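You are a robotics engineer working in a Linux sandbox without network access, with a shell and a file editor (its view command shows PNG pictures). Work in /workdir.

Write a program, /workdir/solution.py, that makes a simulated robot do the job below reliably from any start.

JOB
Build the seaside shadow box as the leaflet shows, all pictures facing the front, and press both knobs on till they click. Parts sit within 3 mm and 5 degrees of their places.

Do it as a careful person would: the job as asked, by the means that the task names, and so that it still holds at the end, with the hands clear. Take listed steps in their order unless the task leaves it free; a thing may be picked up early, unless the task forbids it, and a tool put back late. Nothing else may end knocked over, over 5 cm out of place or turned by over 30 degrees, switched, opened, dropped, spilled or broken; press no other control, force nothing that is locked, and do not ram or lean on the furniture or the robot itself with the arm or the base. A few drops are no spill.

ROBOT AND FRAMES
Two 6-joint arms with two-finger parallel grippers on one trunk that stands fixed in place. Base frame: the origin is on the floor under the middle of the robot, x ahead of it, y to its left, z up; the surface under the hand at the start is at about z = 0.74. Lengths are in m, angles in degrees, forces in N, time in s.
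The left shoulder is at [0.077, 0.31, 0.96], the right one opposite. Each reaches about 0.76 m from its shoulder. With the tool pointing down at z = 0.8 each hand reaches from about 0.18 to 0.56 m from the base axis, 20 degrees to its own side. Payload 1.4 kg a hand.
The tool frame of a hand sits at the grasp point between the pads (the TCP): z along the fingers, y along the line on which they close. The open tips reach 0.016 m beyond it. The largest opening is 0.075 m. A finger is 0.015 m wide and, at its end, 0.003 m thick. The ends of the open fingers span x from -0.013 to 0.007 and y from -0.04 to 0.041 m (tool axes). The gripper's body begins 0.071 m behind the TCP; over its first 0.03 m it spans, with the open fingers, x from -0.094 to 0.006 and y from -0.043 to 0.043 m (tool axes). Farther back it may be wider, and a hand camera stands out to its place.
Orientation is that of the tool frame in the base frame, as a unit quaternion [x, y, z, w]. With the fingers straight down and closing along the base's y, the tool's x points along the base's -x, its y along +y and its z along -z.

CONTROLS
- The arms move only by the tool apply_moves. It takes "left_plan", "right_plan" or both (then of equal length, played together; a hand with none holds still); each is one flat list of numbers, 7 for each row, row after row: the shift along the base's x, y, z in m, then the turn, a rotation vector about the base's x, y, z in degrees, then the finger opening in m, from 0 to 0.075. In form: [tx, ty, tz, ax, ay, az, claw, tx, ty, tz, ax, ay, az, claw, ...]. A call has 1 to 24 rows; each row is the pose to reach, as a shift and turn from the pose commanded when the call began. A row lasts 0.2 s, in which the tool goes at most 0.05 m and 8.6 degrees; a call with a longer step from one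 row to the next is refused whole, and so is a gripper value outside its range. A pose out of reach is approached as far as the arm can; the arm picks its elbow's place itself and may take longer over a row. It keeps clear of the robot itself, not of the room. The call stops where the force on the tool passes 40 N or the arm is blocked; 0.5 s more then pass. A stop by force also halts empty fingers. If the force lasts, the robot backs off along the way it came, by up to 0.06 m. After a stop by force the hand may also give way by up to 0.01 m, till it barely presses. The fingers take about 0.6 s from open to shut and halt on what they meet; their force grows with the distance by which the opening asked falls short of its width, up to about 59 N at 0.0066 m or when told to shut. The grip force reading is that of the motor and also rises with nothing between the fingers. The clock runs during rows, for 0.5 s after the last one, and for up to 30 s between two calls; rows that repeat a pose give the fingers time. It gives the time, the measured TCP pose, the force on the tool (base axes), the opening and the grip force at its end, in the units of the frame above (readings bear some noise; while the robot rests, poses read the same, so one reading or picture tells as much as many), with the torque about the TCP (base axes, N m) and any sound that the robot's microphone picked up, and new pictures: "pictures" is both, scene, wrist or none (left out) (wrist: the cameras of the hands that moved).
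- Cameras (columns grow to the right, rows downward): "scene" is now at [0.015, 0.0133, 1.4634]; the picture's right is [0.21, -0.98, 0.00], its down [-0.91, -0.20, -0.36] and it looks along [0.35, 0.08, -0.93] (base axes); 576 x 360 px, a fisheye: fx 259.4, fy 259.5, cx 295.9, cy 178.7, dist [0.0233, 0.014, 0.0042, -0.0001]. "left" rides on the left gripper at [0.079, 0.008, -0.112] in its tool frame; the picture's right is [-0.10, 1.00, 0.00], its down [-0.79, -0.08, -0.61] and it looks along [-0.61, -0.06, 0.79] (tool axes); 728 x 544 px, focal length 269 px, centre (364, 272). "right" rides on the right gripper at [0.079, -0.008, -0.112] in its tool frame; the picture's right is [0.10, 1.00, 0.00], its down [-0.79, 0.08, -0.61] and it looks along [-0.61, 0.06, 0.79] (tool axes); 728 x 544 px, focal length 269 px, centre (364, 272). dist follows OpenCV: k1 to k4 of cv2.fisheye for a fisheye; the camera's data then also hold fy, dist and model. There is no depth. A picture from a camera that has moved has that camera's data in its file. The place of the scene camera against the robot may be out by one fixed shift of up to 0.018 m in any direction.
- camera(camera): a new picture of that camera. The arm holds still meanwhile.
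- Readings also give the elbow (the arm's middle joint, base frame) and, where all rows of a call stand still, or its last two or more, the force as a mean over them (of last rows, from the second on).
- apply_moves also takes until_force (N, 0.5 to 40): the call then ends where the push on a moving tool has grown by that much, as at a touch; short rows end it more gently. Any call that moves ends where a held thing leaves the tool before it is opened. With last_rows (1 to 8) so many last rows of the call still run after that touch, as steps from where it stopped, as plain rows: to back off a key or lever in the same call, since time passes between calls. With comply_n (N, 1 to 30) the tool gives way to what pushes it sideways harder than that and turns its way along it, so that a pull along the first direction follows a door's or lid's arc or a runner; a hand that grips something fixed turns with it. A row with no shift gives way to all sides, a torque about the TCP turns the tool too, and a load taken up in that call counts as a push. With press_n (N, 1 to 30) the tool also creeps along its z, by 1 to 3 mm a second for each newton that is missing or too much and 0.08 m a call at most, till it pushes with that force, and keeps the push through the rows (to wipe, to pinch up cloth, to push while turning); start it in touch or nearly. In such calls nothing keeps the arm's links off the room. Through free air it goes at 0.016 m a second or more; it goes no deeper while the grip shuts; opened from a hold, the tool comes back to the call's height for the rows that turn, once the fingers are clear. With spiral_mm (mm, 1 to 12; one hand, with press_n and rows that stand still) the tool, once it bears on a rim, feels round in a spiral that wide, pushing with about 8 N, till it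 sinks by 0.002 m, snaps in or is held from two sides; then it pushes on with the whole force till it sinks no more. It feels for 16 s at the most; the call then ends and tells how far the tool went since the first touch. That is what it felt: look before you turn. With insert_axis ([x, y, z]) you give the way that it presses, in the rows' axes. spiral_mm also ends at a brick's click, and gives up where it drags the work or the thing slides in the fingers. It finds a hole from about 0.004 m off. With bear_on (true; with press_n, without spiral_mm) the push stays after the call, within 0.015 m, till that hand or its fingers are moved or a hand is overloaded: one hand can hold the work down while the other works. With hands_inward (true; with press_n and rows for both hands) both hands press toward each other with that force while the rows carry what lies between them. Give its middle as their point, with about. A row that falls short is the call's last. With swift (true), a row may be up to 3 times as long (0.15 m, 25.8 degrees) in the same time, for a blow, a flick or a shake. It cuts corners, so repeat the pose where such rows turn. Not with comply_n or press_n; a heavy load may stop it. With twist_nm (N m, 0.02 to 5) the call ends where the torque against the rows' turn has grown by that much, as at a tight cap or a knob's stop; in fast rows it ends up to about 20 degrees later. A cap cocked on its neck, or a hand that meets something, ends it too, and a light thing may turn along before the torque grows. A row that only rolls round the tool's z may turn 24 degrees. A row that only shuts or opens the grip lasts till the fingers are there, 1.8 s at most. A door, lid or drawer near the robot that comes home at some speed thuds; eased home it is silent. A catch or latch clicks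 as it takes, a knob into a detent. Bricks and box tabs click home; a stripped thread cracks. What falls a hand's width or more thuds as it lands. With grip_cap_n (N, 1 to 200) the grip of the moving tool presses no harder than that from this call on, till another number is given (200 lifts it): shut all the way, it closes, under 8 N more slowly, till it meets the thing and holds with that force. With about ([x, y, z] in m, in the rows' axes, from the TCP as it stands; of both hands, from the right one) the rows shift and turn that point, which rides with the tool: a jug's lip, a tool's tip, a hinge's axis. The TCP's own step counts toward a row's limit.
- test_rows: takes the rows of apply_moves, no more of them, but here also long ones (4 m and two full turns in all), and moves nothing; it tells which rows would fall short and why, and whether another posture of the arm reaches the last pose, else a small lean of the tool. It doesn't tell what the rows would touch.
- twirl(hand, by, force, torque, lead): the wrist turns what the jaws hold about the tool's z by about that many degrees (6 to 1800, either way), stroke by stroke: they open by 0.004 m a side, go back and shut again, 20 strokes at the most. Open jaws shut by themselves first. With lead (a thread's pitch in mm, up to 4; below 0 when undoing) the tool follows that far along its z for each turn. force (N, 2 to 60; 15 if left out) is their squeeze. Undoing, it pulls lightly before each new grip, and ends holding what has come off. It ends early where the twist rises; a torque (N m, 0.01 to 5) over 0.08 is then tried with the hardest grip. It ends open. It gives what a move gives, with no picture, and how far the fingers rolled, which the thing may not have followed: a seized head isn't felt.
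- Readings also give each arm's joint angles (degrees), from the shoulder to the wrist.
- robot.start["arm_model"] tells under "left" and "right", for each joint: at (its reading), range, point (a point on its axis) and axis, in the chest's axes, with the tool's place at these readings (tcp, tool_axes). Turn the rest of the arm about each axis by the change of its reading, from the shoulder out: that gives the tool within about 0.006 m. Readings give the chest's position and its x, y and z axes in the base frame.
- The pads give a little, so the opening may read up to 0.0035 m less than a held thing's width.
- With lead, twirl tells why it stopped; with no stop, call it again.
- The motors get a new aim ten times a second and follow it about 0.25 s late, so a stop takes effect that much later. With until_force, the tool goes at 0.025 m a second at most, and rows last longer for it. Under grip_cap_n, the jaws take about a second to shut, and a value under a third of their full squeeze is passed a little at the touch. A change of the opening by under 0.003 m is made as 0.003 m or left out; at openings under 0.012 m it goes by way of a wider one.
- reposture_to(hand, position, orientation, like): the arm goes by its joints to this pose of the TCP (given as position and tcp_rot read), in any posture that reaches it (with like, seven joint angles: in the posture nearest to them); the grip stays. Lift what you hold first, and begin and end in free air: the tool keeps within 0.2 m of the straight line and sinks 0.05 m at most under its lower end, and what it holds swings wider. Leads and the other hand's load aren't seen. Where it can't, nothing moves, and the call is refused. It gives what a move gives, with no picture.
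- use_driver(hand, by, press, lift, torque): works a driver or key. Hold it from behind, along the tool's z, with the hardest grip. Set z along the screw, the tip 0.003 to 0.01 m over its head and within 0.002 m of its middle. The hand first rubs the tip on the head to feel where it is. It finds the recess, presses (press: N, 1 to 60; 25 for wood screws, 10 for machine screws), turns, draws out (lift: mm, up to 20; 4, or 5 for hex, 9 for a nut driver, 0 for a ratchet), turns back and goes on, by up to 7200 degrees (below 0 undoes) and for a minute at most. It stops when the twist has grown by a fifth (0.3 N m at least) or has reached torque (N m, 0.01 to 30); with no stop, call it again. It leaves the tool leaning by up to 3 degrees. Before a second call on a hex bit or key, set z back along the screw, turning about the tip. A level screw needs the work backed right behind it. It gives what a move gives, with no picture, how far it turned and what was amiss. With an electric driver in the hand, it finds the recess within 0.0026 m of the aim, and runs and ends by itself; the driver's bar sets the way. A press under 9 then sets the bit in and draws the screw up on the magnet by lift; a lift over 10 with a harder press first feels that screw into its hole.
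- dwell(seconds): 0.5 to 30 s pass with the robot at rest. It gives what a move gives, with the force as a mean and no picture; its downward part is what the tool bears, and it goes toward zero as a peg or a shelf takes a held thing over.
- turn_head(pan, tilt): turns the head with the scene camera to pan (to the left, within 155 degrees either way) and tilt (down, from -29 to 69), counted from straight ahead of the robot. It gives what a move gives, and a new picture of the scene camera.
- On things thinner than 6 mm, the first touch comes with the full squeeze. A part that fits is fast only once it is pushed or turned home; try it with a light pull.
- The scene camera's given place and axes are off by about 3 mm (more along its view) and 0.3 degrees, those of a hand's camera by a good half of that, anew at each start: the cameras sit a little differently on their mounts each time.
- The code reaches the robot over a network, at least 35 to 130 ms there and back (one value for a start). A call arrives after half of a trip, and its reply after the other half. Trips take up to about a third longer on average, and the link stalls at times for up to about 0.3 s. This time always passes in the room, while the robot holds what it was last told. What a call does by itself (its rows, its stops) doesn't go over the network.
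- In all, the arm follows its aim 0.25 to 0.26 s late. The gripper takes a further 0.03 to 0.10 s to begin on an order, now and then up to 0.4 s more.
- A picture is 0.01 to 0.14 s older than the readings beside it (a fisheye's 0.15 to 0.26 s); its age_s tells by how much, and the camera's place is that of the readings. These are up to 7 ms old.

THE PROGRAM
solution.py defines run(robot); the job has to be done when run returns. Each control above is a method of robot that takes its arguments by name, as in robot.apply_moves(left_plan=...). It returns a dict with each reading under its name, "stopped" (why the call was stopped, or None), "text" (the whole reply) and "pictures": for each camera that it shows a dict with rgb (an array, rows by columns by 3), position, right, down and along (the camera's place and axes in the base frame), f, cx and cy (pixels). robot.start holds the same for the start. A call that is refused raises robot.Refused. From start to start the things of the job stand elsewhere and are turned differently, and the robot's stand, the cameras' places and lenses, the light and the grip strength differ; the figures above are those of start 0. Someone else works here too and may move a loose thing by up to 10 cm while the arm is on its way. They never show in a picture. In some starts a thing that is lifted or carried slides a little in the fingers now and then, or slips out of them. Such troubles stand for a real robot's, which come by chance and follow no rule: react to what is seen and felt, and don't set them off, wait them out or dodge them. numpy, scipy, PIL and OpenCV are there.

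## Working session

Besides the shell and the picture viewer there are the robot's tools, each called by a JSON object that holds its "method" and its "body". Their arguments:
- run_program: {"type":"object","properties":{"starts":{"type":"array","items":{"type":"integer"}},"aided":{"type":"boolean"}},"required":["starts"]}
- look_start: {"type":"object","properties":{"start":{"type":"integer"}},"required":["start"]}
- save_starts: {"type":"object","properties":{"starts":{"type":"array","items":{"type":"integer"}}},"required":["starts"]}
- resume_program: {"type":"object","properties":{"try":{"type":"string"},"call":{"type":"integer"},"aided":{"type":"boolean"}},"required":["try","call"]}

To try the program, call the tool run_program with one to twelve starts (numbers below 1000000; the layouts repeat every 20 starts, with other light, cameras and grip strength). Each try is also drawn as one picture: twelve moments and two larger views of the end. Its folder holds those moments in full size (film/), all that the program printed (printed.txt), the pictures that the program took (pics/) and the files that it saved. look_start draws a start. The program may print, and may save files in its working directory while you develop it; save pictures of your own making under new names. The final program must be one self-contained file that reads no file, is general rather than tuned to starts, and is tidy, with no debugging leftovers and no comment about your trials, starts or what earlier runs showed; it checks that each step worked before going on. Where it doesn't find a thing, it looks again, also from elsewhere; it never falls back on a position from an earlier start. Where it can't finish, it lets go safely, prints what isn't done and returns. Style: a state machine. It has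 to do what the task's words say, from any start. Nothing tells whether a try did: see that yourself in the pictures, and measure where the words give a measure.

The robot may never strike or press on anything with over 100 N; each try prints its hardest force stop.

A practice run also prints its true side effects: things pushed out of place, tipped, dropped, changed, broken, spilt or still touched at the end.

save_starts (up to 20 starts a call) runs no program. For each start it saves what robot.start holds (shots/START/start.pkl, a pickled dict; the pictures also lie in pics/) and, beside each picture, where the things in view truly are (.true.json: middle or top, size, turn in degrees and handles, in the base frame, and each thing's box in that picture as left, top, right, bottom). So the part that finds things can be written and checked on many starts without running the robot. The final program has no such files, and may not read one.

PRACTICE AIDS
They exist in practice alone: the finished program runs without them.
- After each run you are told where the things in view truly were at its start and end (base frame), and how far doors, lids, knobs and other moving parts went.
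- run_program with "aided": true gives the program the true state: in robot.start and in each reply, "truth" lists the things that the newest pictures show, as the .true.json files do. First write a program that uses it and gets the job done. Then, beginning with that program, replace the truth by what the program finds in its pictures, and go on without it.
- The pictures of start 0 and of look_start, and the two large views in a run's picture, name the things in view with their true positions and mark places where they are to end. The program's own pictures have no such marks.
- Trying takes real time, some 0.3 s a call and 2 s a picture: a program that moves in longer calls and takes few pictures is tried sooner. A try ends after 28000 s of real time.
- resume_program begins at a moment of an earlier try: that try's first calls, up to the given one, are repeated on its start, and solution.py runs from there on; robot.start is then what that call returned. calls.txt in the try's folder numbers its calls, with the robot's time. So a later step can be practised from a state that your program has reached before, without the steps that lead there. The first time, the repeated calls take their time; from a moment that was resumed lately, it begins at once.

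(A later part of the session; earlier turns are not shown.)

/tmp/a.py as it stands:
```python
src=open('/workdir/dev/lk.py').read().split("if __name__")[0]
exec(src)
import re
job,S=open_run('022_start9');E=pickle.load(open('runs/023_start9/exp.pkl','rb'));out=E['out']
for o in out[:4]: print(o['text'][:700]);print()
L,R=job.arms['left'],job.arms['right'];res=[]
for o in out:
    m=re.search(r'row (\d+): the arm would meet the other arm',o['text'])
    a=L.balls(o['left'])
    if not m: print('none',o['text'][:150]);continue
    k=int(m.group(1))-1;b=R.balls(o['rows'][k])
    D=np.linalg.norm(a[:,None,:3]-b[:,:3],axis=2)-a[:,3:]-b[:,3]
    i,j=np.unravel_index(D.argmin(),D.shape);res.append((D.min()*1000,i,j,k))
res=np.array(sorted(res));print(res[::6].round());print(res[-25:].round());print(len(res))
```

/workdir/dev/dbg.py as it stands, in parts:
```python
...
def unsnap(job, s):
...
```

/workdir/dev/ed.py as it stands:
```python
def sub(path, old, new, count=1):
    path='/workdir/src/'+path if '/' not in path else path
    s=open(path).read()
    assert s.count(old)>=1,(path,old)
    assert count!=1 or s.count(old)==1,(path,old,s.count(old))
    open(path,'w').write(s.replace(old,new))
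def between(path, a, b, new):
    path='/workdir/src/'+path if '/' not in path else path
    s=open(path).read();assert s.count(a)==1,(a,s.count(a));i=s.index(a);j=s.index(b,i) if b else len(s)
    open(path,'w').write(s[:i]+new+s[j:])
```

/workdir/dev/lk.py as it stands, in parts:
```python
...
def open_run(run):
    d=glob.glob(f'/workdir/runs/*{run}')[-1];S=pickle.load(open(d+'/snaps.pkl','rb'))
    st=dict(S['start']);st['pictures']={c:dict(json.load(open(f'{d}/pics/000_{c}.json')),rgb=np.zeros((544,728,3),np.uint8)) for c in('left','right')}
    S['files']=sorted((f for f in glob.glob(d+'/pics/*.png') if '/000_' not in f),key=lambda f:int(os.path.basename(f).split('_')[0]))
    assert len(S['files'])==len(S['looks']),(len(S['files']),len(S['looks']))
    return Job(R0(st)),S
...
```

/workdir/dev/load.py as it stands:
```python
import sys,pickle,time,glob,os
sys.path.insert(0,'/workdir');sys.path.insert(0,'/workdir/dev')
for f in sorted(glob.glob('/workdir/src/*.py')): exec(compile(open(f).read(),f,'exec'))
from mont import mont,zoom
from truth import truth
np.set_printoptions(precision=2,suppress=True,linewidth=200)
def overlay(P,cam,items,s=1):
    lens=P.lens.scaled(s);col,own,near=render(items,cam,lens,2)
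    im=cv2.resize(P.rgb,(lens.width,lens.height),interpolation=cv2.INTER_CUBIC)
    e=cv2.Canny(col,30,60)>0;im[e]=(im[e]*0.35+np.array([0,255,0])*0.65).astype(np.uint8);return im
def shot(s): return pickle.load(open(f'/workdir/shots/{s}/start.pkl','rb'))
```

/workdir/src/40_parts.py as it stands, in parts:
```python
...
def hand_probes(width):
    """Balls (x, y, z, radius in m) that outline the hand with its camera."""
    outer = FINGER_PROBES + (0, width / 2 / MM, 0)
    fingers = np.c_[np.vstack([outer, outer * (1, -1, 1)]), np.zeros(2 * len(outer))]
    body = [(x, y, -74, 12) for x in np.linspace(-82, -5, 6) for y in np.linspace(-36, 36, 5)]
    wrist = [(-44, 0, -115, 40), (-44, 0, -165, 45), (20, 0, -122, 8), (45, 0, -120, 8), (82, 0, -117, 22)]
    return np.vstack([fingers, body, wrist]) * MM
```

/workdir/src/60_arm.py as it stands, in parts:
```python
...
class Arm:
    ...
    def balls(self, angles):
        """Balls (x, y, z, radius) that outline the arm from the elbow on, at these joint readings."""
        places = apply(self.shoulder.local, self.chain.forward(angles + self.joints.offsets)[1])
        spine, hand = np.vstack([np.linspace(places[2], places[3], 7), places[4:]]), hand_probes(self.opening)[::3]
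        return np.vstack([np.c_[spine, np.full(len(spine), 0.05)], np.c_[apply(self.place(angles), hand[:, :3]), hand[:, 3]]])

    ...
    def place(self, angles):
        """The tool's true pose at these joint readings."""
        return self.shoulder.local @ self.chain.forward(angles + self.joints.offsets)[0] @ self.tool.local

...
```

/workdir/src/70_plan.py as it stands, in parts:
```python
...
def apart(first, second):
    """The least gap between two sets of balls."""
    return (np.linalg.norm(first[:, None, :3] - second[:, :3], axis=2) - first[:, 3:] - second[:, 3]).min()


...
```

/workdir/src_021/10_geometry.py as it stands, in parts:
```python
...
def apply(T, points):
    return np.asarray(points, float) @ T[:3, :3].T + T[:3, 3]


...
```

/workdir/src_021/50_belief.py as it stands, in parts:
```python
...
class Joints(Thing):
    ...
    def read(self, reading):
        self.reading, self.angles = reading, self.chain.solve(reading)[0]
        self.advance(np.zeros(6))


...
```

```bash
cd /workdir && python3 - <<'E'
exec(open('/workdir/dev/ed.py').read())
between('60_arm.py','        spine, hand = np.vstack','    def holds','''        spine, hand = np.vstack([np.linspace(places[2], places[3], 7), places[4:]]), hand_probes(self.opening)
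        hand = np.vstack([hand[hand[:, 3] == 0][::5], hand[hand[:, 3] > 0]])
        return np.vstack([np.c_[spine, np.full(len(spine), 0.05)],
                          np.c_[apply(self.place(angles), hand[:, :3]), hand[:, 3]]])

''')
E
sed -i "s/if not m: print('none',o\['text'\]\[:150\]);continue/if not m: continue/" /tmp/a.py; cat >> /tmp/a.py <<'E'
s=[s for s in S['states'] if s['state']=='recover'][0];unsnap(job,s)
print('deadlock',apart(L.balls(L.joints.angles),R.balls(R.joints.angles)))
for run in sorted(glob.glob('/workdir/runs/02[12]_start*')):
    job,S=open_run(os.path.basename(run));L,R=job.arms['left'],job.arms['right'];g=[]
    for s in S['looks']:
        unsnap(job,s);g.append(apart(L.balls(L.joints.angles),R.balls(R.joints.angles)))
    print(run,(np.sort(g)[:24:2]*1000).round())
E
python3 /tmp/a.py
```

```text
right hand would fall short: row 24 (row 24: the arm would meet the other arm; short by 0.008 m and 2.0 degrees; no clear posture reaches the last pose from here; it does with the tool turned by [-8.0, 12.0, 4.0] degrees about the base axes)

right hand would fall short: row 22, 23, 24 (row 22: the arm would meet the other arm; short by 0.004 m and 0.0 degrees; no clear posture reaches the last pose from here; it does with the tool turned by [8.0, 13.0, -3.0] degrees about the base axes)

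every row is in reach

every row is in reach

[[-41.  79.   8.  19.]
 [-10.  42.  79.  23.]
 [ -7.  48.  10.  23.]
 [ -5.   7.  76.  23.]
 [ -3.   7.   7.  23.]
 [ -2.   7.   8.  23.]
 [ -0.   7.  46.  22.]
 [  1.   7.   7.  22.]
 [  3.   7.   7.  21.]
 [  4.   7.  13.  22.]
 [  5.   7.   6.  22.]
 [  6.  38.   7.  21.]
 [  7.   7.   7.  21.]
 [ 10.  38.   7.  20.]]
[[ 5.  7. 11. 20.]
 [ 5.  7.  6. 22.]
 [ 5.  7. 24. 21.]
 [ 5.  6.  7. 22.]
 [ 5.  7.  5. 22.]
 [ 5.  6.  7. 21.]
 [ 5. 48.  7. 21.]
 [ 6. 38.  7. 21.]
 [ 6.  7. 49. 19.]
 [ 6.  7.  7. 21.]
 [ 6.  7.  6. 21.]
 [ 6.  7.  6. 22.]
 [ 7.  6.  7. 21.]
 [ 7.  7.  7. 21.]
 [ 8.  7. 74. 21.]
 [ 8. 49.  7. 20.]
 [ 9. 47.  7. 20.]
 [ 9.  7.  8. 21.]
 [ 9.  7. 13. 21.]
 [10. 38.  7. 20.]
 [11.  7. 11. 20.]
 [12.  7. 24. 21.]
 [13.  7.  7. 20.]
 [18.  7. 49. 17.]
 [20.  7. 16. 17.]]
84
deadlock -0.01813128747941816
/workdir/runs/021_start15 [46. 51. 53. 54. 61. 62. 62. 63. 63. 64. 65. 65.]
/workdir/runs/021_start4 [288. 380. 394. 436. 499. 505. 505. 507. 519. 530. 531. 531.]
/workdir/runs/021_start6 [53. 57. 59. 59. 61. 64. 65. 69. 71. 71. 72. 72.]
/workdir/runs/021_start9 [11. 17. 32. 35. 55. 57. 58. 59. 59. 60. 61. 62.]
/workdir/runs/022_start10 [55. 58. 59. 60. 60. 62. 64. 65. 66. 67. 67. 68.]
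/workdir/runs/022_start4 [ 5.  8. 13. 15. 16. 18. 19. 23. 30. 34. 36. 53.]
/workdir/runs/022_start8 [37. 53. 55. 59. 61. 62. 62. 63. 66. 69. 73. 73.]
/workdir/runs/022_start9 [40. 57. 58. 59. 61. 62. 63. 63. 64. 65. 68. 75.]
```

```bash
cd /workdir && awk '/STATE carry surf/,/STATE pick beach/' runs/022_start4/log.txt | cut -c1-200
```

```text
  50   93 STATE carry surf 
  52   99   reach left (0.375 0.036 0.904) (0.4 -1.0 -0.8)(-0.1 -0.5 0.0) q (41 31 81 71 102 109) off (0.2 -0.6 0.6 2.9 1.8 1.9) w3.3
  53  100   look#12L box  500:0.88:0.93 d3.4 (2.2 0.8 1.4)(0.0 -1.1 -0.1) err(4 1 -1) y0.3 t0/0 
  55  107   reach right (0.232 -0.039 0.939) (-5.2 6.8 4.2)(1.9 0.5 0.7) q (50 -6 122 50 89 101) off (-0.3 0.3 0.2 2.4 -0.5 1.9) w74.9
  56  108   look#13R box  500:0.98:0.96 d4.0 (-3.4 -4.7 1.3)(-0.8 0.5 0.2) err(4 1 -1) y0.3 t0/0 
  56  108     spot surf 500:0.90 d5.2 (-3.9 0.3 0.4)(0.8 0.7 -0.3) err(1 -0 0) y-0.9 t2/2 => (-4.1 -1.7 121.7)(0.7 1.5 -0.2)
  56  109 STATE insert surf in hand (-3.1 0.0 0.6)(0.9 -0.6 0.0) eyes 2
  59  111   settle 3 (-4.1 -1.7 -4.1)(0.8 1.5 0.2) -> (-5.8 0.5 -0.4)(0.1 1.1 -0.2)
  60  114   glide (3.4 1.0 0.2)(0.0 -1.0 0.3) w3.3 F(2.2 -1.1 0.3) T(0.04 -0.01 0.03)
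  61  115   settle 1 (4.0 1.1 -0.4)(0.0 -1.0 0.3) -> (1.5 -0.5 -0.4)(-0.1 -0.3 -0.1)
  62  116   look#14R box  500:0.95:0.94 d0.4 (0.3 -0.3 -0.0)(-0.1 0.0 0.0) err(4 1 -1) y0.3 t0/0 
  63  117   wait
  64  118   look#15R box  500:0.95:0.96 d0.8 (0.5 -0.5 -0.3)(-0.1 -0.0 0.0) err(4 1 -1) y0.3 t0/0 
  64  118     spot surf 264:0.86 d1.2 (0.6 -1.3 -0.8)(-0.3 0.0 0.0) err(4 3 -0) y-0.7 t1/1 => (1.9 -1.7 13.0)(-0.4 -0.3 0.1)
  65  119   look#16L box  500:0.82:0.80 d2.0 (1.8 -1.2 1.4)(-0.2 -0.2 -0.0) err(4 1 -1) y0.2 t0/0 
  65  119     spot surf 196:0.66 d0.8 (-0.1 -0.1 -0.2)(-0.2 0.2 0.2) err(6 5 -2) y-0.4 t1/1 => (-0.7 -1.1 11.8)(-0.5 0.2 0.3)
  69  122   settle 4 (-0.7 -1.1 0.8)(-0.5 0.2 -0.3) -> (0.1 0.1 -0.3)(-0.3 -0.0 0.3)
  70  123    down (1.2 0.8 7.9)(-0.4 -0.2 -0.1) F(-0.4 0.8 2.1) T(0.02 0.00 -0.02)
  71  128    push (2, 0.6) (1.9 0.9 7.6)(0.0 -0.4 -0.1) F(2.3 -1.4 4.2) T(0.05 0.04 -0.04)
  72  131    push (2, 1.3) (1.8 1.8 7.6)(0.3 -0.5 0.1) F(1.4 -1.0 3.2) T(0.05 -0.01 -0.05)
  73  136    push (3, 2.0) (2.1 1.3 7.6)(0.3 -0.5 -0.0) F(0.2 0.3 3.2) T(-0.01 -0.04 0.00)
  75  141    push (4, 2.4) (2.8 1.5 7.1)(0.3 -0.9 0.2) F(0.3 0.1 4.9) T(0.04 0.01 0.02)
  76  142    relax (2.9 2.3 8.5)(0.5 -0.9 0.2) F(1.5 -1.1 0.5) T(0.10 0.03 0.02)
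  76  142   lowered (0, 0) h8.5
  77  143   look#17R box  500:0.96:0.97 d1.0 (0.1 -0.2 0.0)(-0.0 0.0 0.0) err(4 1 -1) y0.3 t0/0 
  77  143     spot surf 184:0.90 d1.0 (0.5 -0.4 -0.5)(-0.3 0.3 0.0) err(5 4 -1) y0.5 t1/1 => (3.2 2.1 8.0)(0.2 -0.6 0.2)
  78  144   look#18L box  500:0.88:0.84 d1.8 (0.8 0.4 0.0)(0.1 -0.2 0.1) err(4 1 -1) y0.3 t0/0 
  78  144     spot surf 203:0.84 d1.0 (0.1 -0.3 0.3)(-0.5 0.4 0.3) err(5 5 -1) y0.7 t0/1 => (1.6 1.2 8.6)(-0.4 -0.1 0.4)
  79  145   glide (0.5 0.1 1.8)(-0.5 0.1 0.1) w3.3 F(-0.5 -0.5 -1.5) T(-0.02 -0.02 -0.01)
  80  146   settle 1 (2.1 1.1 0.7)(-0.9 -0.1 -0.3) -> (1.0 1.2 -0.9)(0.1 0.0 -0.2)
  81  147   look#19R box  500:0.95:0.96 d0.3 (0.0 -0.0 0.1)(0.0 -0.0 -0.0) err(4 1 -1) y0.3 t0/0 
  81  147     spot surf 262:0.69 d0.6 (0.3 -0.0 -0.1)(0.0 -0.3 0.0) err(5 4 -1) y0.5 t0/1 => (1.3 1.2 14.4)(0.2 -0.3 0.2)
  82  148   look#20L box  500:0.90:0.86 d1.1 (-0.1 0.2 0.2)(0.0 -0.0 0.0) err(4 1 -1) y0.3 t0/0 
  82  148     spot surf 205:0.87 d0.7 (0.1 -0.1 0.2)(-0.2 0.1 0.1) err(5 5 -1) y0.6 t0/1 => (0.4 0.7 14.7)(-0.0 -0.0 0.3)
  87  153   settle 5 (0.4 0.7 -2.1)(-0.0 -0.0 -0.3) -> (0.2 -0.1 0.7)(0.0 0.0 -0.1)
  88  153    down (0.5 0.7 8.4)(0.0 0.0 0.1) F(-3.0 2.0 0.2) T(-0.01 0.03 0.01)
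  89  157    push (2, 0.6) (1.7 0.6 7.8)(0.3 -0.4 0.1) F(0.8 -0.1 2.9) T(0.04 0.05 -0.04)
  90  160    push (2, 1.3) (0.9 0.7 7.9)(0.3 -0.4 0.0) F(1.5 -1.1 2.6) T(0.03 0.00 0.03)
  91  165    push (3, 2.0) (1.4 0.6 7.5)(0.4 -0.3 0.1) F(1.3 -0.9 4.1) T(0.00 0.02 0.03)
  93  172    push (4, 2.4) (3.4 0.2 7.2)(0.1 -0.7 0.2) F(0.4 -0.1 4.9) T(-0.05 0.00 0.04)
  94  173    relax (3.0 0.7 8.3)(0.3 -0.6 0.1) F(0.1 -0.3 1.0) T(0.00 0.05 0.02)
  94  173   lowered (0, 0) h8.3
  95  174   look#21R box  500:0.95:0.94 d1.0 (-0.1 0.2 0.1)(-0.0 0.0 -0.0) err(4 1 -1) y0.2 t0/0 
  95  174     spot surf 164:0.87 d1.0 (0.0 0.0 0.3)(-0.3 0.2 0.1) err(5 4 -1) y0.5 t0/2 => (3.1 0.6 8.5)(-0.1 -0.5 0.2)
  96  176   look#22L box  500:0.90:0.86 d1.8 (0.4 -0.1 0.2)(-0.0 -0.1 -0.0) err(4 0 -1) y0.2 t0/0 
  96  176     spot surf 214:0.87 d1.0 (0.3 -0.2 0.2)(-0.4 0.2 0.2) err(5 5 -0) y0.6 t1/2 => (2.0 0.2 9.0)(-0.5 -0.2 0.4)
  97  177   glide (-0.1 -0.4 0.6)(-0.1 0.0 -0.0) w3.3 F(-0.1 -0.9 -2.2) T(-0.06 0.01 0.00)
  97  177   settle 0 (1.8 -0.2 -0.6)(-0.6 -0.2 -0.4) -> (1.8 -0.2 -0.6)(-0.6 -0.2 -0.4)
  98  178   look#23R box  500:0.97:0.94 d0.3 (-0.0 0.0 0.1)(-0.0 0.0 -0.0) err(4 0 -1) y0.2 t0/0 
  98  178     spot surf 200:0.82 d0.5 (-0.1 -0.1 0.0)(-0.1 0.3 0.0) err(5 4 -0) y0.6 t1/2 => (1.7 -0.3 14.1)(-0.6 0.1 0.4)
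  99  179   look#24L box  500:0.83:0.89 d0.9 (-0.3 0.1 0.3)(0.0 0.0 0.0) err(4 0 -1) y0.2 t0/0 
  99  179     spot surf 212:0.79 d0.7 (0.2 -0.0 0.1)(-0.1 -0.0 -0.0) err(4 5 0) y0.6 t1/2 => (1.4 -0.8 14.7)(-0.7 0.1 0.4)
 100  181   settle 1 (1.4 -2.0 -2.1)(-0.7 0.1 -0.4) -> (-0.1 0.3 0.9)(-0.1 0.5 0.1)
 101  181    down (1.8 1.9 9.0)(-0.0 0.2 0.2) F(-1.1 1.7 0.9) T(0.06 0.02 -0.03)
 102  185    push (2, 0.6) (0.1 1.4 8.9)(0.2 0.1 0.0) F(0.0 0.1 1.8) T(0.10 -0.05 -0.02)
 103  189    push (2, 1.3) (1.7 0.4 7.9)(0.0 -0.3 -0.1) F(1.1 -1.5 2.3) T(0.00 0.03 0.04)
 104  194    push (3, 2.0) (1.8 -0.1 7.4)(-0.2 -0.6 0.2) F(0.5 -0.6 3.2) T(0.01 0.02 0.06)
 106  200    push (4, 2.4) (5.3 -0.6 7.3)(-0.3 -1.2 0.0) F(-0.5 0.7 4.1) T(-0.05 -0.01 0.02)
 107  201    relax (5.7 -0.3 8.3)(-0.3 -1.2 0.0) F(0.3 0.0 0.4) T(-0.05 0.01 -0.01)
 107  201   lowered (0, 1.2) h8.3
 108  202   look#25R box  500:0.95:0.96 d1.0 (0.0 0.0 0.1)(-0.0 -0.0 -0.0) err(4 0 -0) y0.2 t0/0 
 108  202     spot surf 179:0.88 d1.0 (0.3 -0.1 0.1)(-0.3 0.0 0.1) err(4 4 -1) y0.3 t1/3 => (6.1 -0.4 8.3)(-0.6 -1.2 0.2)
 109  203   look#26L box  500:0.93:0.87 d1.7 (0.1 0.2 0.0)(-0.0 -0.1 0.0) err(4 0 -0) y0.2 t0/0 
 109  203     spot surf 216:0.81 d1.0 (0.2 -0.0 0.0)(-0.0 -0.0 -0.0) err(4 5 -0) y0.3 t1/3 => (5.0 -0.7 8.9)(-0.6 -1.2 0.1)
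 110  204   glide (0.3 0.7 -0.9)(0.3 -0.1 -0.1) w3.3 F(0.4 0.8 -1.1) T(-0.04 0.03 0.03)
 111  205   settle 1 (5.3 0.1 -2.5)(-0.2 -1.3 -0.2) -> (-0.1 1.1 -2.2)(-0.1 0.2 0.4)
 112  206   look#27R box  500:0.96:0.95 d0.3 (0.1 -0.1 0.0)(0.0 -0.0 0.0) err(4 0 -0) y0.2 t0/0 
 112  206     spot surf 203:0.63 d0.6 (0.2 0.0 0.1)(-0.0 -0.0 0.0) err(5 3 -1) y0.8 t0/2 => (0.0 1.2 16.0)(-0.1 0.2 -0.3)
 113  207   look#28L box  500:0.92:0.85 d1.2 (-0.6 0.3 -0.2)(0.0 -0.0 0.1) err(4 0 -0) y0.2 t0/0 
 113  207     spot surf 216:0.85 d0.7 (0.2 -0.1 0.1)(-0.2 0.0 0.0) err(4 4 -0) y0.7 t0/2 => (-0.5 0.8 16.7)(-0.1 0.3 -0.4)
 119  212   settle 6 (-0.6 2.0 -4.1)(-0.1 0.3 0.4) -> (0.1 0.3 -0.2)(-0.6 0.4 0.0)
 120  213    down (0.0 -1.3 7.8)(-0.9 0.6 -0.0) F(0.5 1.0 1.7) T(0.03 0.06 -0.02)
 121  217    push (2, 0.6) (-1.1 -2.3 2.1)(-0.3 0.3 0.4) F(-0.1 0.4 0.2) T(-0.01 -0.07 -0.01)
 122  218    down (-1.4 -0.8 0.8)(-0.3 0.3 0.4) F(-0.5 1.6 3.0) T(0.06 -0.02 0.08)
 123  219    down (-1.5 -0.9 0.4)(-0.6 0.4 0.3) F(-3.8 1.9 2.7) T(0.12 -0.05 0.07)
 124  220    push (3, 0.0) (-0.4 -1.1 0.5)(-0.3 0.3 0.2) F(0.8 -0.6 5.1) T(0.20 -0.01 -0.01)
 125  222    relax (-1.2 -1.1 1.4)(-0.3 0.5 0.4) F(-0.4 0.0 1.6) T(0.03 -0.01 0.01)
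 125  222   lowered (0, -1.2) h1.4
 126  223   look#29R box  500:0.97:0.93 d1.0 (0.2 -0.2 0.0)(-0.0 -0.0 -0.1) err(4 0 -0) y0.1 t0/0 
 126  223     spot surf 100:0.97 d1.0 (0.3 0.1 0.1)(0.1 0.6 -0.0) err(3 2 0) y0.5 t1/2 => (-1.1 -0.8 1.5)(-0.2 1.0 0.4)
 127  224   look#30L box  500:0.89:0.78 d1.9 (1.3 -0.1 0.4)(-0.0 -0.1 -0.1) err(4 -0 -0) y0.1 t0/0 BAD:top frame 79:0.22
 127  224     spot surf 222:0.80 d1.1 (0.1 -0.0 0.0)(-0.1 -0.1 -0.0) err(3 3 1) y0.4 t1/2 => (-2.9 -0.9 1.7)(-0.2 1.2 0.4)
 127  224 STATE release surf 
 127  224   settle 0 (0.0 0.0 0.0)(-0.2 1.2 -0.4) -> (0.0 0.0 0.0)(-0.2 1.2 -0.4)
 128  225   jaws 28.4 (1.2 -0.3 0.3)(-0.0 0.2 -0.1) F(0.9 -0.5 -0.0) T(0.00 -0.01 -0.01)
 129  228   glide (-10.3 -0.4 8.4)(-0.7 2.7 -0.5) w28.4 F(1.4 1.9 -4.3) T(0.19 -0.09 0.06)
 129  228 STATE inspect surf 
 130  229   look#31R box  500:0.97:0.92 d1.0 (-0.0 -0.1 0.1)(0.0 -0.0 0.0) err(3 -0 -0) y0.1 t0/0 
 130  229     spot surf 338:1.00 d1.3 (0.2 0.1 -0.4)(-1.1 -0.0 -0.2) err(3 0 -1) y-0.1 t1/0 => (0.1 0.0 0.5)(-1.0 -0.0 -0.2)
 131  230   look#32L box  500:0.80:0.92 d2.5 (1.2 -0.7 0.4)(-0.1 -0.4 -0.1) err(4 0 -0) y0.1 t0/0 
 131  230     spot surf 414:0.78 d0.8 (-0.1 -0.1 -0.1)(0.0 0.1 0.1) err(4 0 -1) y-0.0 t1/0 => (0.1 -0.0 0.0)(-1.1 0.1 -0.1)
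 131  230 STATE pick beach huts x0 lean0 yaw180
```

```bash
cd /workdir && awk '/STATE carry lighth/,/STATE pick big/' runs/022_start8/log.txt | cut -c1-200
```

```text
 230  383 STATE carry lighthouse 
 232  390   reach left (0.368 0.006 0.937) (1.3 -2.2 -0.9)(-0.0 -0.2 0.0) q (46 45 53 85 89 -40) off (0.3 -0.1 0.2 -2.1 0.9 -4.7) w3.2
 233  391   look#66L box  500:0.87:0.87 d2.1 (-0.4 -2.1 1.0)(-0.4 0.0 -0.2) err(2 -5 0) y-0.5 t0/0 
 233  392   reach right (0.196 -0.123 0.926) (0.0 0.0 0.0)(-0.0 -0.0 0.0) q (36 -26 141 46 81 74) off (0.1 -0.4 0.0 -1.9 1.6 0.3) w74.9
 234  394   look#67R box  500:0.97:0.96 d0.2 (-0.0 -0.0 0.0)(-0.0 -0.0 0.0) err(2 -5 0) y-0.5 t0/0 
 234  394     spot lighthouse 303:0.95 d4.5 (2.0 -0.9 0.8)(-0.9 -1.7 -0.0) err(2 -5 0) y-0.3 t2/1 => (-0.4 4.4 114.6)(-0.5 -1.5 0.2)
 234  394 STATE insert lighthouse in hand (-1.2 -0.0 -0.5)(0.8 -1.7 0.0) eyes 2
 235  395   settle 1 (0.5 -4.1 -5.0)(0.5 1.5 -0.2) -> (1.7 -0.2 -0.9)(0.1 -0.1 -0.1)
 236  400   glide (-0.2 -0.5 -1.1)(-0.0 0.1 -0.1) w3.2 F(1.3 -0.3 1.4) T(0.00 0.01 -0.01)
 236  400   settle 0 (-0.3 -0.6 -2.1)(-0.0 0.1 -0.1) -> (-0.3 -0.6 -2.1)(-0.0 0.1 -0.1)
 237  402   look#68R box  500:0.99:0.96 d0.2 (-0.0 -0.0 0.0)(-0.0 -0.0 0.0) err(2 -5 0) y-0.5 t0/0 
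 237  402     spot lighthouse 132:0.98 d1.0 (-0.6 0.5 0.5)(0.1 0.0 -0.0) err(1 -6 1) y-0.5 t0/2 => (-0.3 1.1 16.1)(0.2 -0.1 0.1)
 238  403   look#69L box  500:0.85:0.84 d1.5 (0.6 -0.0 0.7)(-0.1 -0.2 -0.1) err(2 -5 0) y-0.5 t0/0 
 238  403     spot lighthouse 82:0.77 d1.0 (0.0 0.1 0.0)(0.1 0.1 -0.0) err(2 -5 0) y-0.3 t1/2 => (-1.6 2.8 15.9)(0.5 0.1 0.2)
 239  404   settle 1 (1.6 -2.8 -3.3)(-0.5 -0.1 -0.2) -> (-0.5 0.2 -1.7)(0.1 0.2 0.2)
 240  405    down (1.8 1.5 10.0)(0.1 -0.4 -0.1) F(-1.2 -1.6 3.8) T(-0.08 -0.04 0.01)
 241  411    push (2, 0.6) (2.3 0.4 10.2)(0.1 -0.3 0.1) F(2.4 -2.5 4.7) T(-0.05 0.02 -0.02)
 242  417    push (2, 1.3) (1.2 1.8 9.9)(0.2 -0.2 -0.1) F(-2.1 1.8 2.1) T(-0.01 -0.05 -0.02)
 243  423    push (3, 2.0) (1.3 1.5 9.5)(0.2 -0.4 -0.1) F(-0.4 0.4 5.1) T(-0.06 -0.05 -0.03)
 245  431    push (4, 2.4) (1.9 1.6 9.5)(0.3 -0.3 -0.1) F(1.6 -2.2 7.2) T(-0.08 -0.02 -0.04)
 246  433    relax (1.0 1.9 10.5)(0.4 -0.2 -0.1) F(-1.1 0.6 -0.4) T(-0.03 -0.03 0.01)
 246  433   lowered (0, 0) h10.5
 247  434   look#70R box  500:0.99:0.96 d1.0 (-0.0 -0.1 0.0)(-0.0 -0.0 -0.0) err(2 -5 0) y-0.5 t0/0 
 247  434     spot lighthouse 124:0.97 d0.9 (0.6 0.2 -0.3)(0.2 -0.4 -0.0) err(1 -6 1) y-0.6 t1/2 => (1.6 2.2 10.3)(0.5 -0.7 -0.1)
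 248  435   look#71L box  500:0.86:0.83 d1.1 (-0.6 0.6 0.1)(-0.0 0.0 0.2) err(2 -5 0) y-0.5 t0/0 
 248  436     spot lighthouse 81:0.80 d1.1 (-0.1 -0.0 0.0)(-0.0 0.1 0.0) err(2 -5 1) y-0.7 t1/2 => (1.4 3.0 10.4)(0.7 -0.5 -0.2)
 249  437   glide (0.2 1.6 1.7)(0.2 -0.0 0.1) w3.2 F(1.1 -0.5 -1.0) T(-0.04 -0.02 -0.01)
 249  437   settle 0 (-1.2 -1.2 0.6)(-0.6 0.4 0.3) -> (-1.2 -1.2 0.6)(-0.6 0.4 0.3)
 250  438   look#72R box  500:0.99:0.96 d0.2 (0.0 -0.0 0.0)(-0.0 -0.0 0.0) err(2 -5 0) y-0.5 t0/0 
 250  438     spot lighthouse 118:0.99 d0.5 (0.1 -0.1 -0.3)(0.0 -0.1 -0.0) err(1 -6 1) y-0.8 t1/2 => (1.3 1.2 12.7)(0.6 -0.5 -0.3)
 251  439   look#73L box  500:0.85:0.81 d0.5 (-0.2 0.5 0.2)(0.0 -0.0 0.0) err(2 -5 0) y-0.5 t0/0 
 251  439     spot lighthouse 96:0.66 d0.8 (-0.0 0.1 -0.0)(0.1 0.1 0.0) err(2 -5 1) y-0.7 t1/2 => (0.1 2.1 12.7)(0.7 -0.3 -0.2)
 256  445   settle 5 (-0.1 -2.1 -0.1)(-0.7 0.3 0.2) -> (-0.1 0.3 0.7)(-0.7 -0.0 0.7)
 257  446    down (0.8 0.9 10.0)(0.8 -0.1 -0.7) F(-1.1 1.7 1.8) T(-0.02 0.01 0.01)
 258  452    push (2, 0.6) (1.0 0.8 10.0)(0.2 -0.0 -0.0) F(1.4 -1.8 4.1) T(-0.04 -0.04 -0.02)
 259  457    push (2, 1.3) (0.1 3.3 9.7)(0.6 0.1 -0.2) F(0.9 -1.1 4.0) T(0.00 -0.05 0.04)
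 260  464    push (3, 2.0) (1.0 1.3 9.6)(0.3 -0.0 -0.3) F(-0.1 0.1 4.5) T(-0.05 -0.03 -0.02)
 262  477    push (4, 2.4) (0.4 1.9 9.5)(0.3 0.1 -0.1) F(-0.5 0.3 5.5) T(-0.04 -0.05 -0.01)
 263  480    relax (0.3 2.2 10.4)(0.5 0.2 -0.2) F(-1.2 -0.2 -0.4) T(-0.01 -0.05 0.02)
 263  480   lowered (0, 0) h10.4
 264  482   look#74R box  500:0.99:0.96 d1.0 (0.2 -0.2 0.0)(-0.0 -0.0 -0.0) err(2 -5 0) y-0.5 t0/0 
 264  482     spot lighthouse 115:0.99 d1.0 (0.3 0.4 0.2)(0.2 -0.5 -0.1) err(1 -6 1) y-0.7 t1/2 => (0.5 2.8 10.6)(0.7 -0.3 -0.2)
 265  484   look#75L box  500:0.87:0.83 d1.2 (-0.2 -0.4 0.3)(-0.0 0.0 -0.1) err(2 -5 0) y-0.5 t0/0 
 265  484     spot lighthouse 96:0.69 d1.1 (0.2 0.1 0.1)(0.2 -0.0 -0.0) err(2 -5 1) y-0.7 t1/2 => (-0.3 4.3 10.6)(0.9 -0.3 -0.1)
 266  486   glide (-1.0 -0.6 -1.4)(-0.1 0.2 -0.1) w3.2 F(3.9 -5.0 -0.6) T(0.04 0.04 0.00)
 268  489   settle 2 (-0.9 -5.0 -2.5)(-1.0 0.5 0.1) -> (-0.7 -1.5 0.5)(-0.1 0.3 0.1)
 269  491   look#76R box  500:0.99:0.96 d0.2 (0.0 -0.0 0.0)(-0.0 -0.0 -0.0) err(2 -5 0) y-0.5 t0/0 
 269  491     spot lighthouse 112:0.99 d0.7 (0.1 -0.1 -0.4)(0.0 -0.0 -0.0) err(2 -6 1) y-0.6 t0/2 => (0.9 1.4 12.6)(0.2 -0.4 -0.1)
 270  493   look#77L box  500:0.88:0.83 d1.0 (-0.2 0.3 0.1)(-0.0 -0.0 0.1) err(2 -5 0) y-0.5 t0/0 
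 270  493     spot lighthouse 103:0.63 d0.7 (-0.0 -0.0 0.0)(-0.0 0.1 0.0) err(1 -6 1) y-0.6 t0/2 => (0.5 2.3 12.9)(0.2 -0.3 -0.1)
 274  499   settle 4 (-0.5 -1.0 -0.3)(-0.2 0.3 0.1) -> (-0.1 -0.2 0.6)(-0.3 -0.2 -0.3)
 275  501    down (1.2 2.5 10.1)(0.4 0.1 0.3) F(-0.2 0.0 2.9) T(-0.04 0.05 -0.02)
 276  509    push (2, 0.6) (1.5 1.7 9.9)(0.1 -0.1 0.0) F(0.5 -0.6 3.2) T(-0.03 -0.02 0.00)
 277  517    push (2, 1.3) (0.7 -0.0 10.0)(0.0 -0.1 0.0) F(-1.5 1.8 2.3) T(-0.04 -0.01 -0.01)
 278  527    push (3, 2.0) (0.4 0.9 9.9)(-0.0 -0.1 -0.2) F(0.5 -0.2 3.7) T(-0.04 -0.04 -0.03)
 280  540    push (4, 2.4) (2.3 -2.1 1.1)(-0.7 -0.3 -0.2) F(-0.1 -0.1 2.3) T(-0.04 -0.03 0.00)
 281  542    down (2.5 -1.1 1.1)(-0.3 -0.1 0.3) F(-1.1 1.7 2.4) T(-0.04 0.07 -0.03)
 282  545    push (3, 0.0) (2.7 -1.6 0.8)(-0.3 -0.2 0.2) F(1.3 -1.6 5.3) T(-0.05 0.00 -0.03)
 283  548    relax (2.5 -1.8 1.5)(-0.3 -0.2 0.2) F(0.4 -0.2 1.2) T(-0.01 -0.02 0.02)
 283  548   lowered (0, 1.2) h1.5
 284  549   look#78R box  500:0.98:0.96 d1.0 (0.0 0.0 0.0)(-0.0 -0.0 0.1) err(2 -5 0) y-0.5 t0/0 
 284  549     spot lighthouse 73:0.99 d1.0 (-1.1 0.2 0.4)(0.0 0.8 -0.0) err(-0 -6 1) y-0.4 t1/2 => (1.4 -1.7 1.8)(-0.3 0.6 0.1)
 285  551   look#79L box  500:0.86:0.83 d1.4 (0.1 -0.5 0.3)(-0.1 0.0 -0.1) err(2 -5 0) y-0.5 t0/0 
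 285  551     spot lighthouse 104:0.86 d1.1 (-0.4 0.1 -0.1)(0.1 0.4 0.0) err(2 -5 1) y-0.1 t1/2 => (-0.1 0.3 1.6)(-0.1 0.9 0.4)
 285  551 STATE release lighthouse 
 285  551   settle 0 (0.0 0.0 0.0)(0.1 -0.9 -0.4) -> (0.0 0.0 0.0)(0.1 -0.9 -0.4)
 286  553   jaws 16.2 (-0.7 -1.3 0.2)(0.1 -0.0 -0.0) F(-0.1 -0.1 -0.1) T(-0.01 0.01 0.00)
 287  557   glide (1.5 0.2 1.3)(0.1 0.0 0.0) w16.2 F(-1.6 3.1 -0.8) T(-0.03 -0.03 0.02)
 287  557 STATE inspect lighthouse 
 288  559   look#80R box  500:0.98:0.96 d1.0 (-0.1 0.1 0.0)(-0.0 -0.0 0.0) err(2 -5 0) y-0.5 t0/0 
 288  559     spot lighthouse 199:1.00 d1.5 (-0.1 -0.0 -0.7)(-0.2 0.3 -0.1) err(2 -6 -0) y-0.5 t0/0 => (-0.1 -0.0 0.1)(-0.2 0.3 -0.1)
 289  560   look#81L box  500:0.82:0.87 d1.6 (-1.6 -0.1 -0.1)(-0.1 0.1 -0.0) err(2 -5 0) y-0.4 t0/0 
 289  560     spot lighthouse 108:0.86 d1.0 (0.0 0.0 -0.1)(0.1 -0.1 -0.0) err(2 -6 -1) y-0.5 t0/0 => (-0.1 0.0 -0.0)(-0.1 0.2 -0.1)
 289  560 STATE pick big wheel x0 lean-15 yaw180
```

```bash
cd /workdir && python3 dev/lk.py 022_start4 13,19,20 && echo ok
```

```text
13 [np.float64(1.941251129308902), {'count': 500, 'share': 0.8976403474807739, 'seen': True, 'clear': True, 'missing': False}]
19 [np.float64(1.918391770356071), {'count': 262, 'share': 0.6915434002876282, 'seen': True, 'clear': True, 'missing': False}]
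20 [np.float64(1.7582021132089862), {'count': 205, 'share': 0.8670501112937927, 'seen': True, 'clear': True, 'missing': False}]
ok
```

View /workdir/v/a.png

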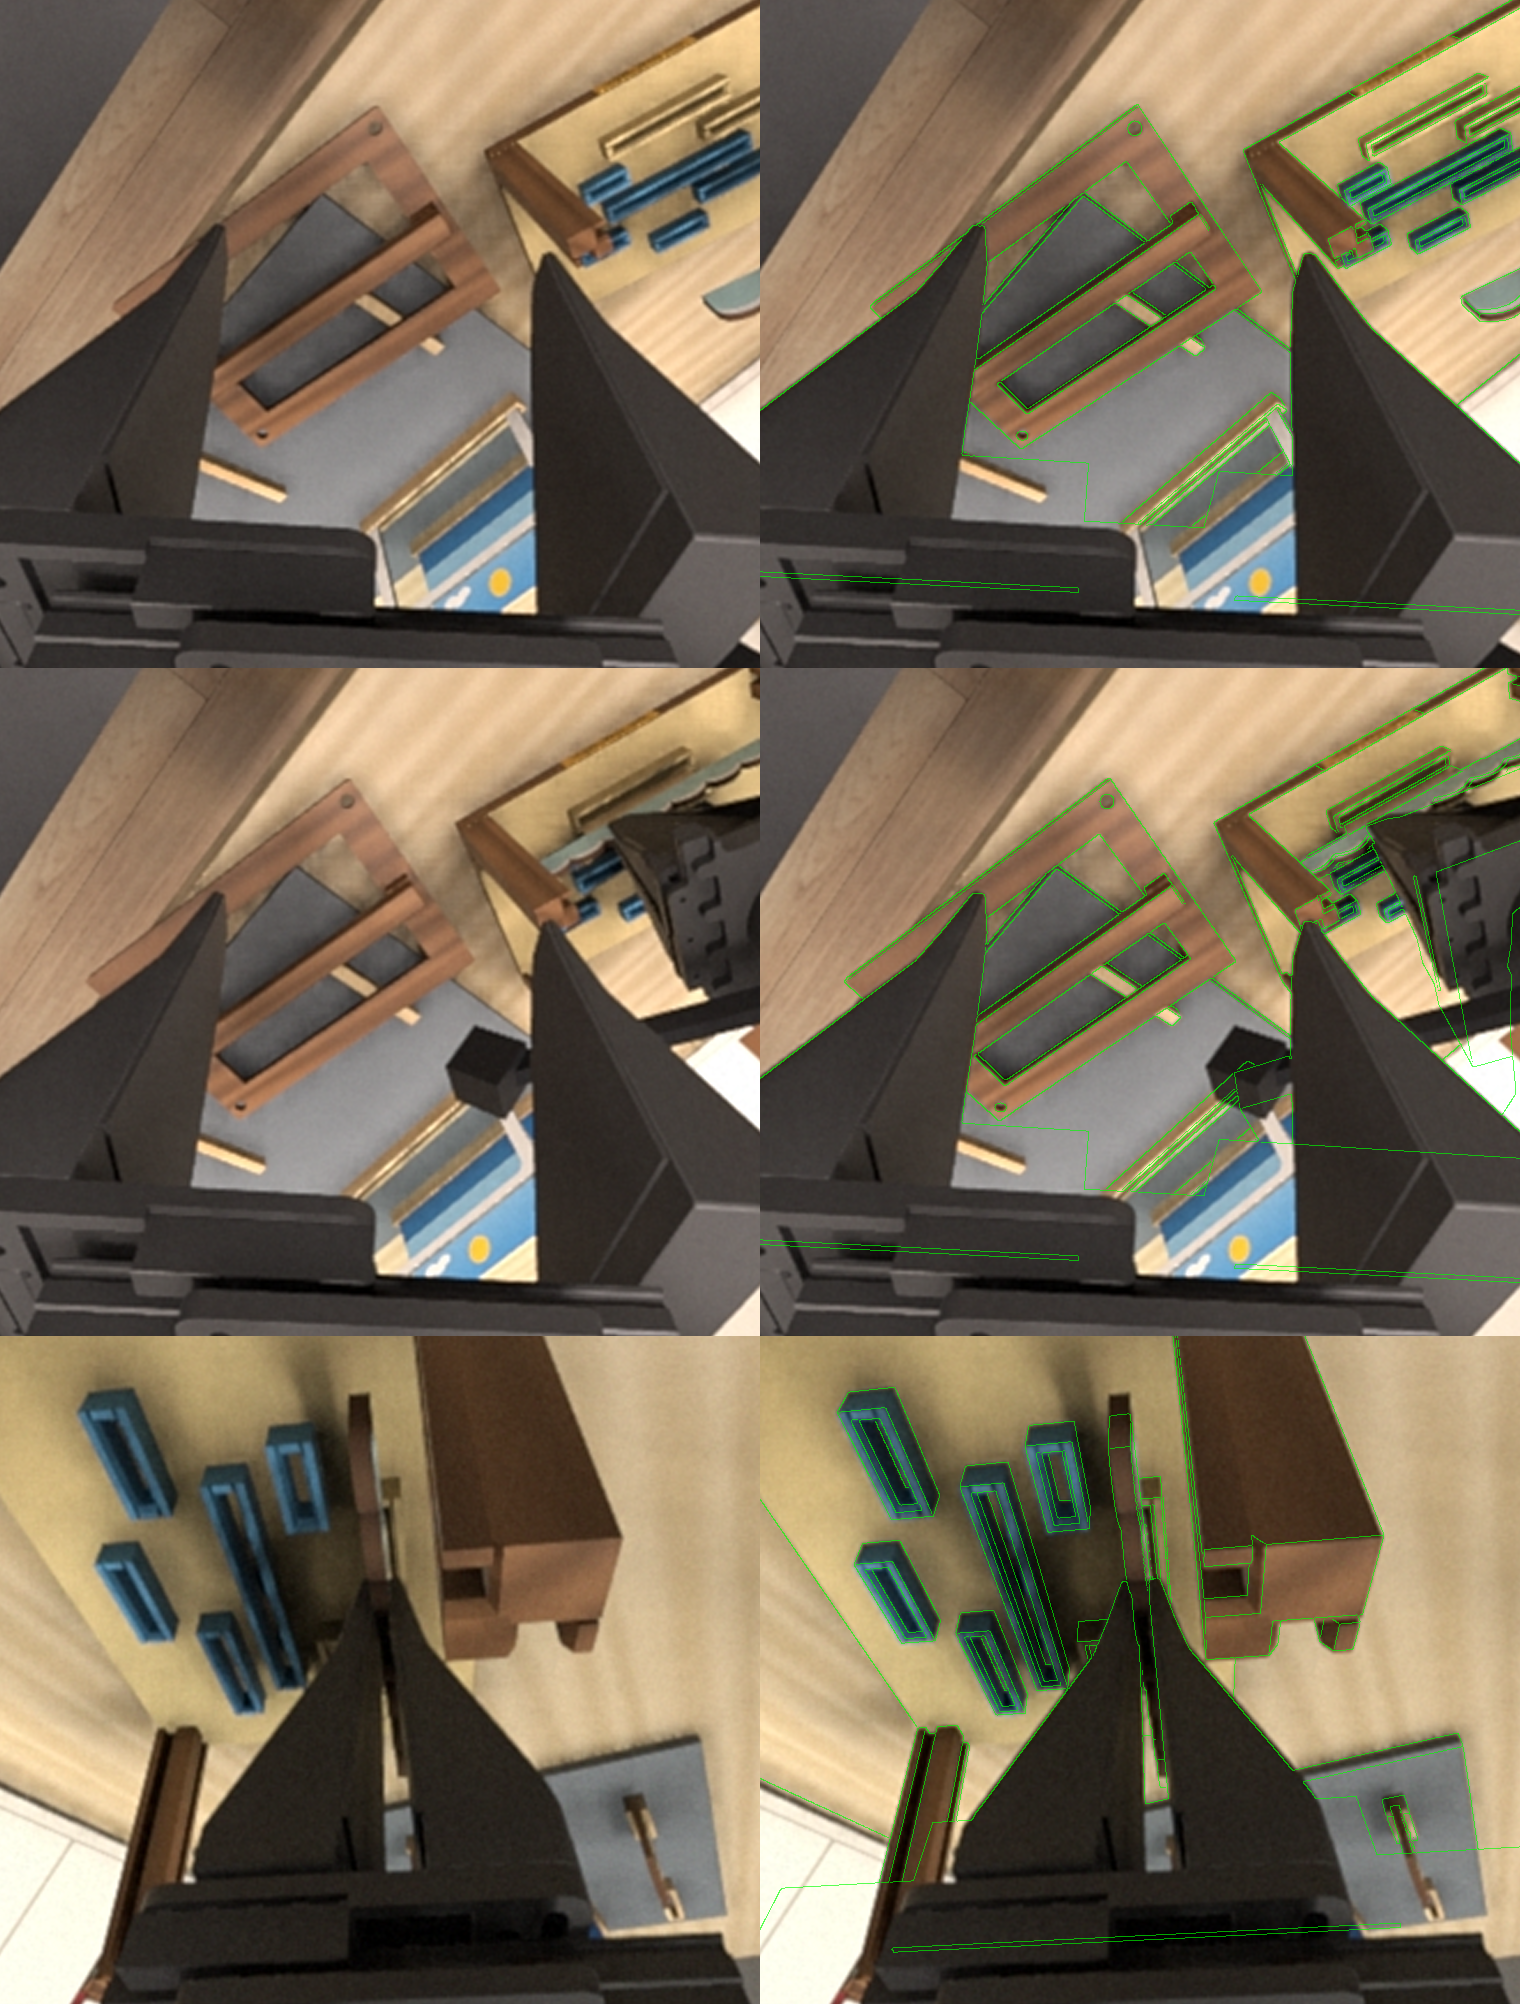

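```bash
cd /workdir && grep -l "left the tool" runs/*/log.txt runs/*/printed.txt 2>/dev/null; for f in $(grep -l "left the tool" runs/*/log.txt); do echo == $f; grep -B12 -A6 "left the tool" $f | cut -c1-200; done; for d in runs/0*; do if [ -f $d/log.txt ]; then echo -n "$(basename $d):$(grep -c 'STATE carry' $d/log.txt) "; fi; done
```

```text
runs/012_start3/log.txt
runs/012_start3/printed.txt
== runs/012_start3/log.txt
  19   54   settle 2 (1.2 6.2 -3.8)(-0.6 -0.1 0.1) -> (-0.3 0.3 0.3)(-0.1 0.1 -0.2)
  20   55   glide (0.3 0.1 -0.1)(0.1 0.0 -0.1) w22.1 F(0.1 -0.6 1.4) T(0.02 0.05 0.03)
  21   57   look#7 cutout board 500:0.71 d1.4 (-0.3 0.9 -0.5)(-0.1 -0.0 0.1) err(4 -4 -1) y-0.5 t0/0 | surf 376:0.29 d1.5 (-0.2 0.8 -0.3)(-0.1 -0.0 0.1) err(5 -2 -1) y-0.4 t1/0 
  22   57   settle 1 (0.6 1.8 -2.6)(0.0 0.0 -0.1) -> (-0.1 -0.4 -0.0)(-0.1 -0.0 -0.1)
  23   59   jaws 3.4 (-0.1 0.5 0.1)(-0.2 -0.1 0.1) F(-0.5 -0.1 1.6) T(0.01 0.04 -0.06)
  24   61   glide (0.0 -1.7 1.0)(-0.3 -0.1 0.2) w3.4 F(-0.7 0.1 -1.7) T(-0.02 -0.05 -0.03)
  25   62   look#8 cutout board 500:0.80 d2.3 (1.0 -0.2 -0.3)(-0.1 -0.0 -0.2) err(3 -4 -1) y-0.6 t0/0 | surf 261:0.28 d1.2 (0.1 -0.0 -0.1)(-0.0 -0.0 -0.0) err(4 -3 -1) y-0.6 t0/1 
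  25   62 STATE carry surf in hand (0.2 0.0 -0.1)(0.0 0.1 -0.0)
  27   75   travel left (0.409 -0.137 0.902) (1.2 -2.1 1.0)(0.5 0.0 0.2) q (48 53 50 52 80 -14) off (1.9 -1.0 0.7 -3.0 2.4 0.6) w3.4
  28   76   look#9 box 500:0.86 d4.3 (-0.4 -3.2 6.1)(-0.7 -0.3 -0.2) err(1 -5 -1) y-0.9 t0/0 | surf 260:0.52 d1.1 (0.2 0.1 0.2)(0.4 0.1 0.3) err(1 -4 -0) y-0.6 t1/1 
  28   76 STATE insert surf 
  29   78   settle 1 (0.4 -2.9 3.2)(-0.5 -0.4 -0.3) -> (1.1 -1.2 3.6)(0.2 -0.7 0.3)
  30   83    TEXT ['stopped in row 13 (left hand): the held thing left the tool; the commanded pose is now the measured one']
  30   83 TROUBLE the left arm was stopped: stopped in row 13 (left hand): the held thing left the tool; the commanded pose is now the measured one
  30   83 STATE recover surf 
  30   83 END todo ['surf', 'beach huts', 'boat', 'wave', 'pier', 'lighthouse', 'big wheel', 'left side panel', 'right side panel', 'sky', 'pane', 'top frame', 'front knob', 'back knob']
009_start0:1 009_start1:0 009_start2:0 009_start3:1 012_start0:5 012_start1:0 012_start2:5 012_start3:1 013_start0:17 013_start1:11 013_start2:12 013_start3:7 013_start4:13 013_start5:14 013_start6:12 013_start7:14 018_start1:14 018_start2:14 018_start4:15 018_start6:15 019_start6:0 020_start6:0 021_start15:14 021_start4:0 021_start6:15 021_start9:12 022_start10:14 022_start4:14 022_start8:14 022_start9:5 
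```

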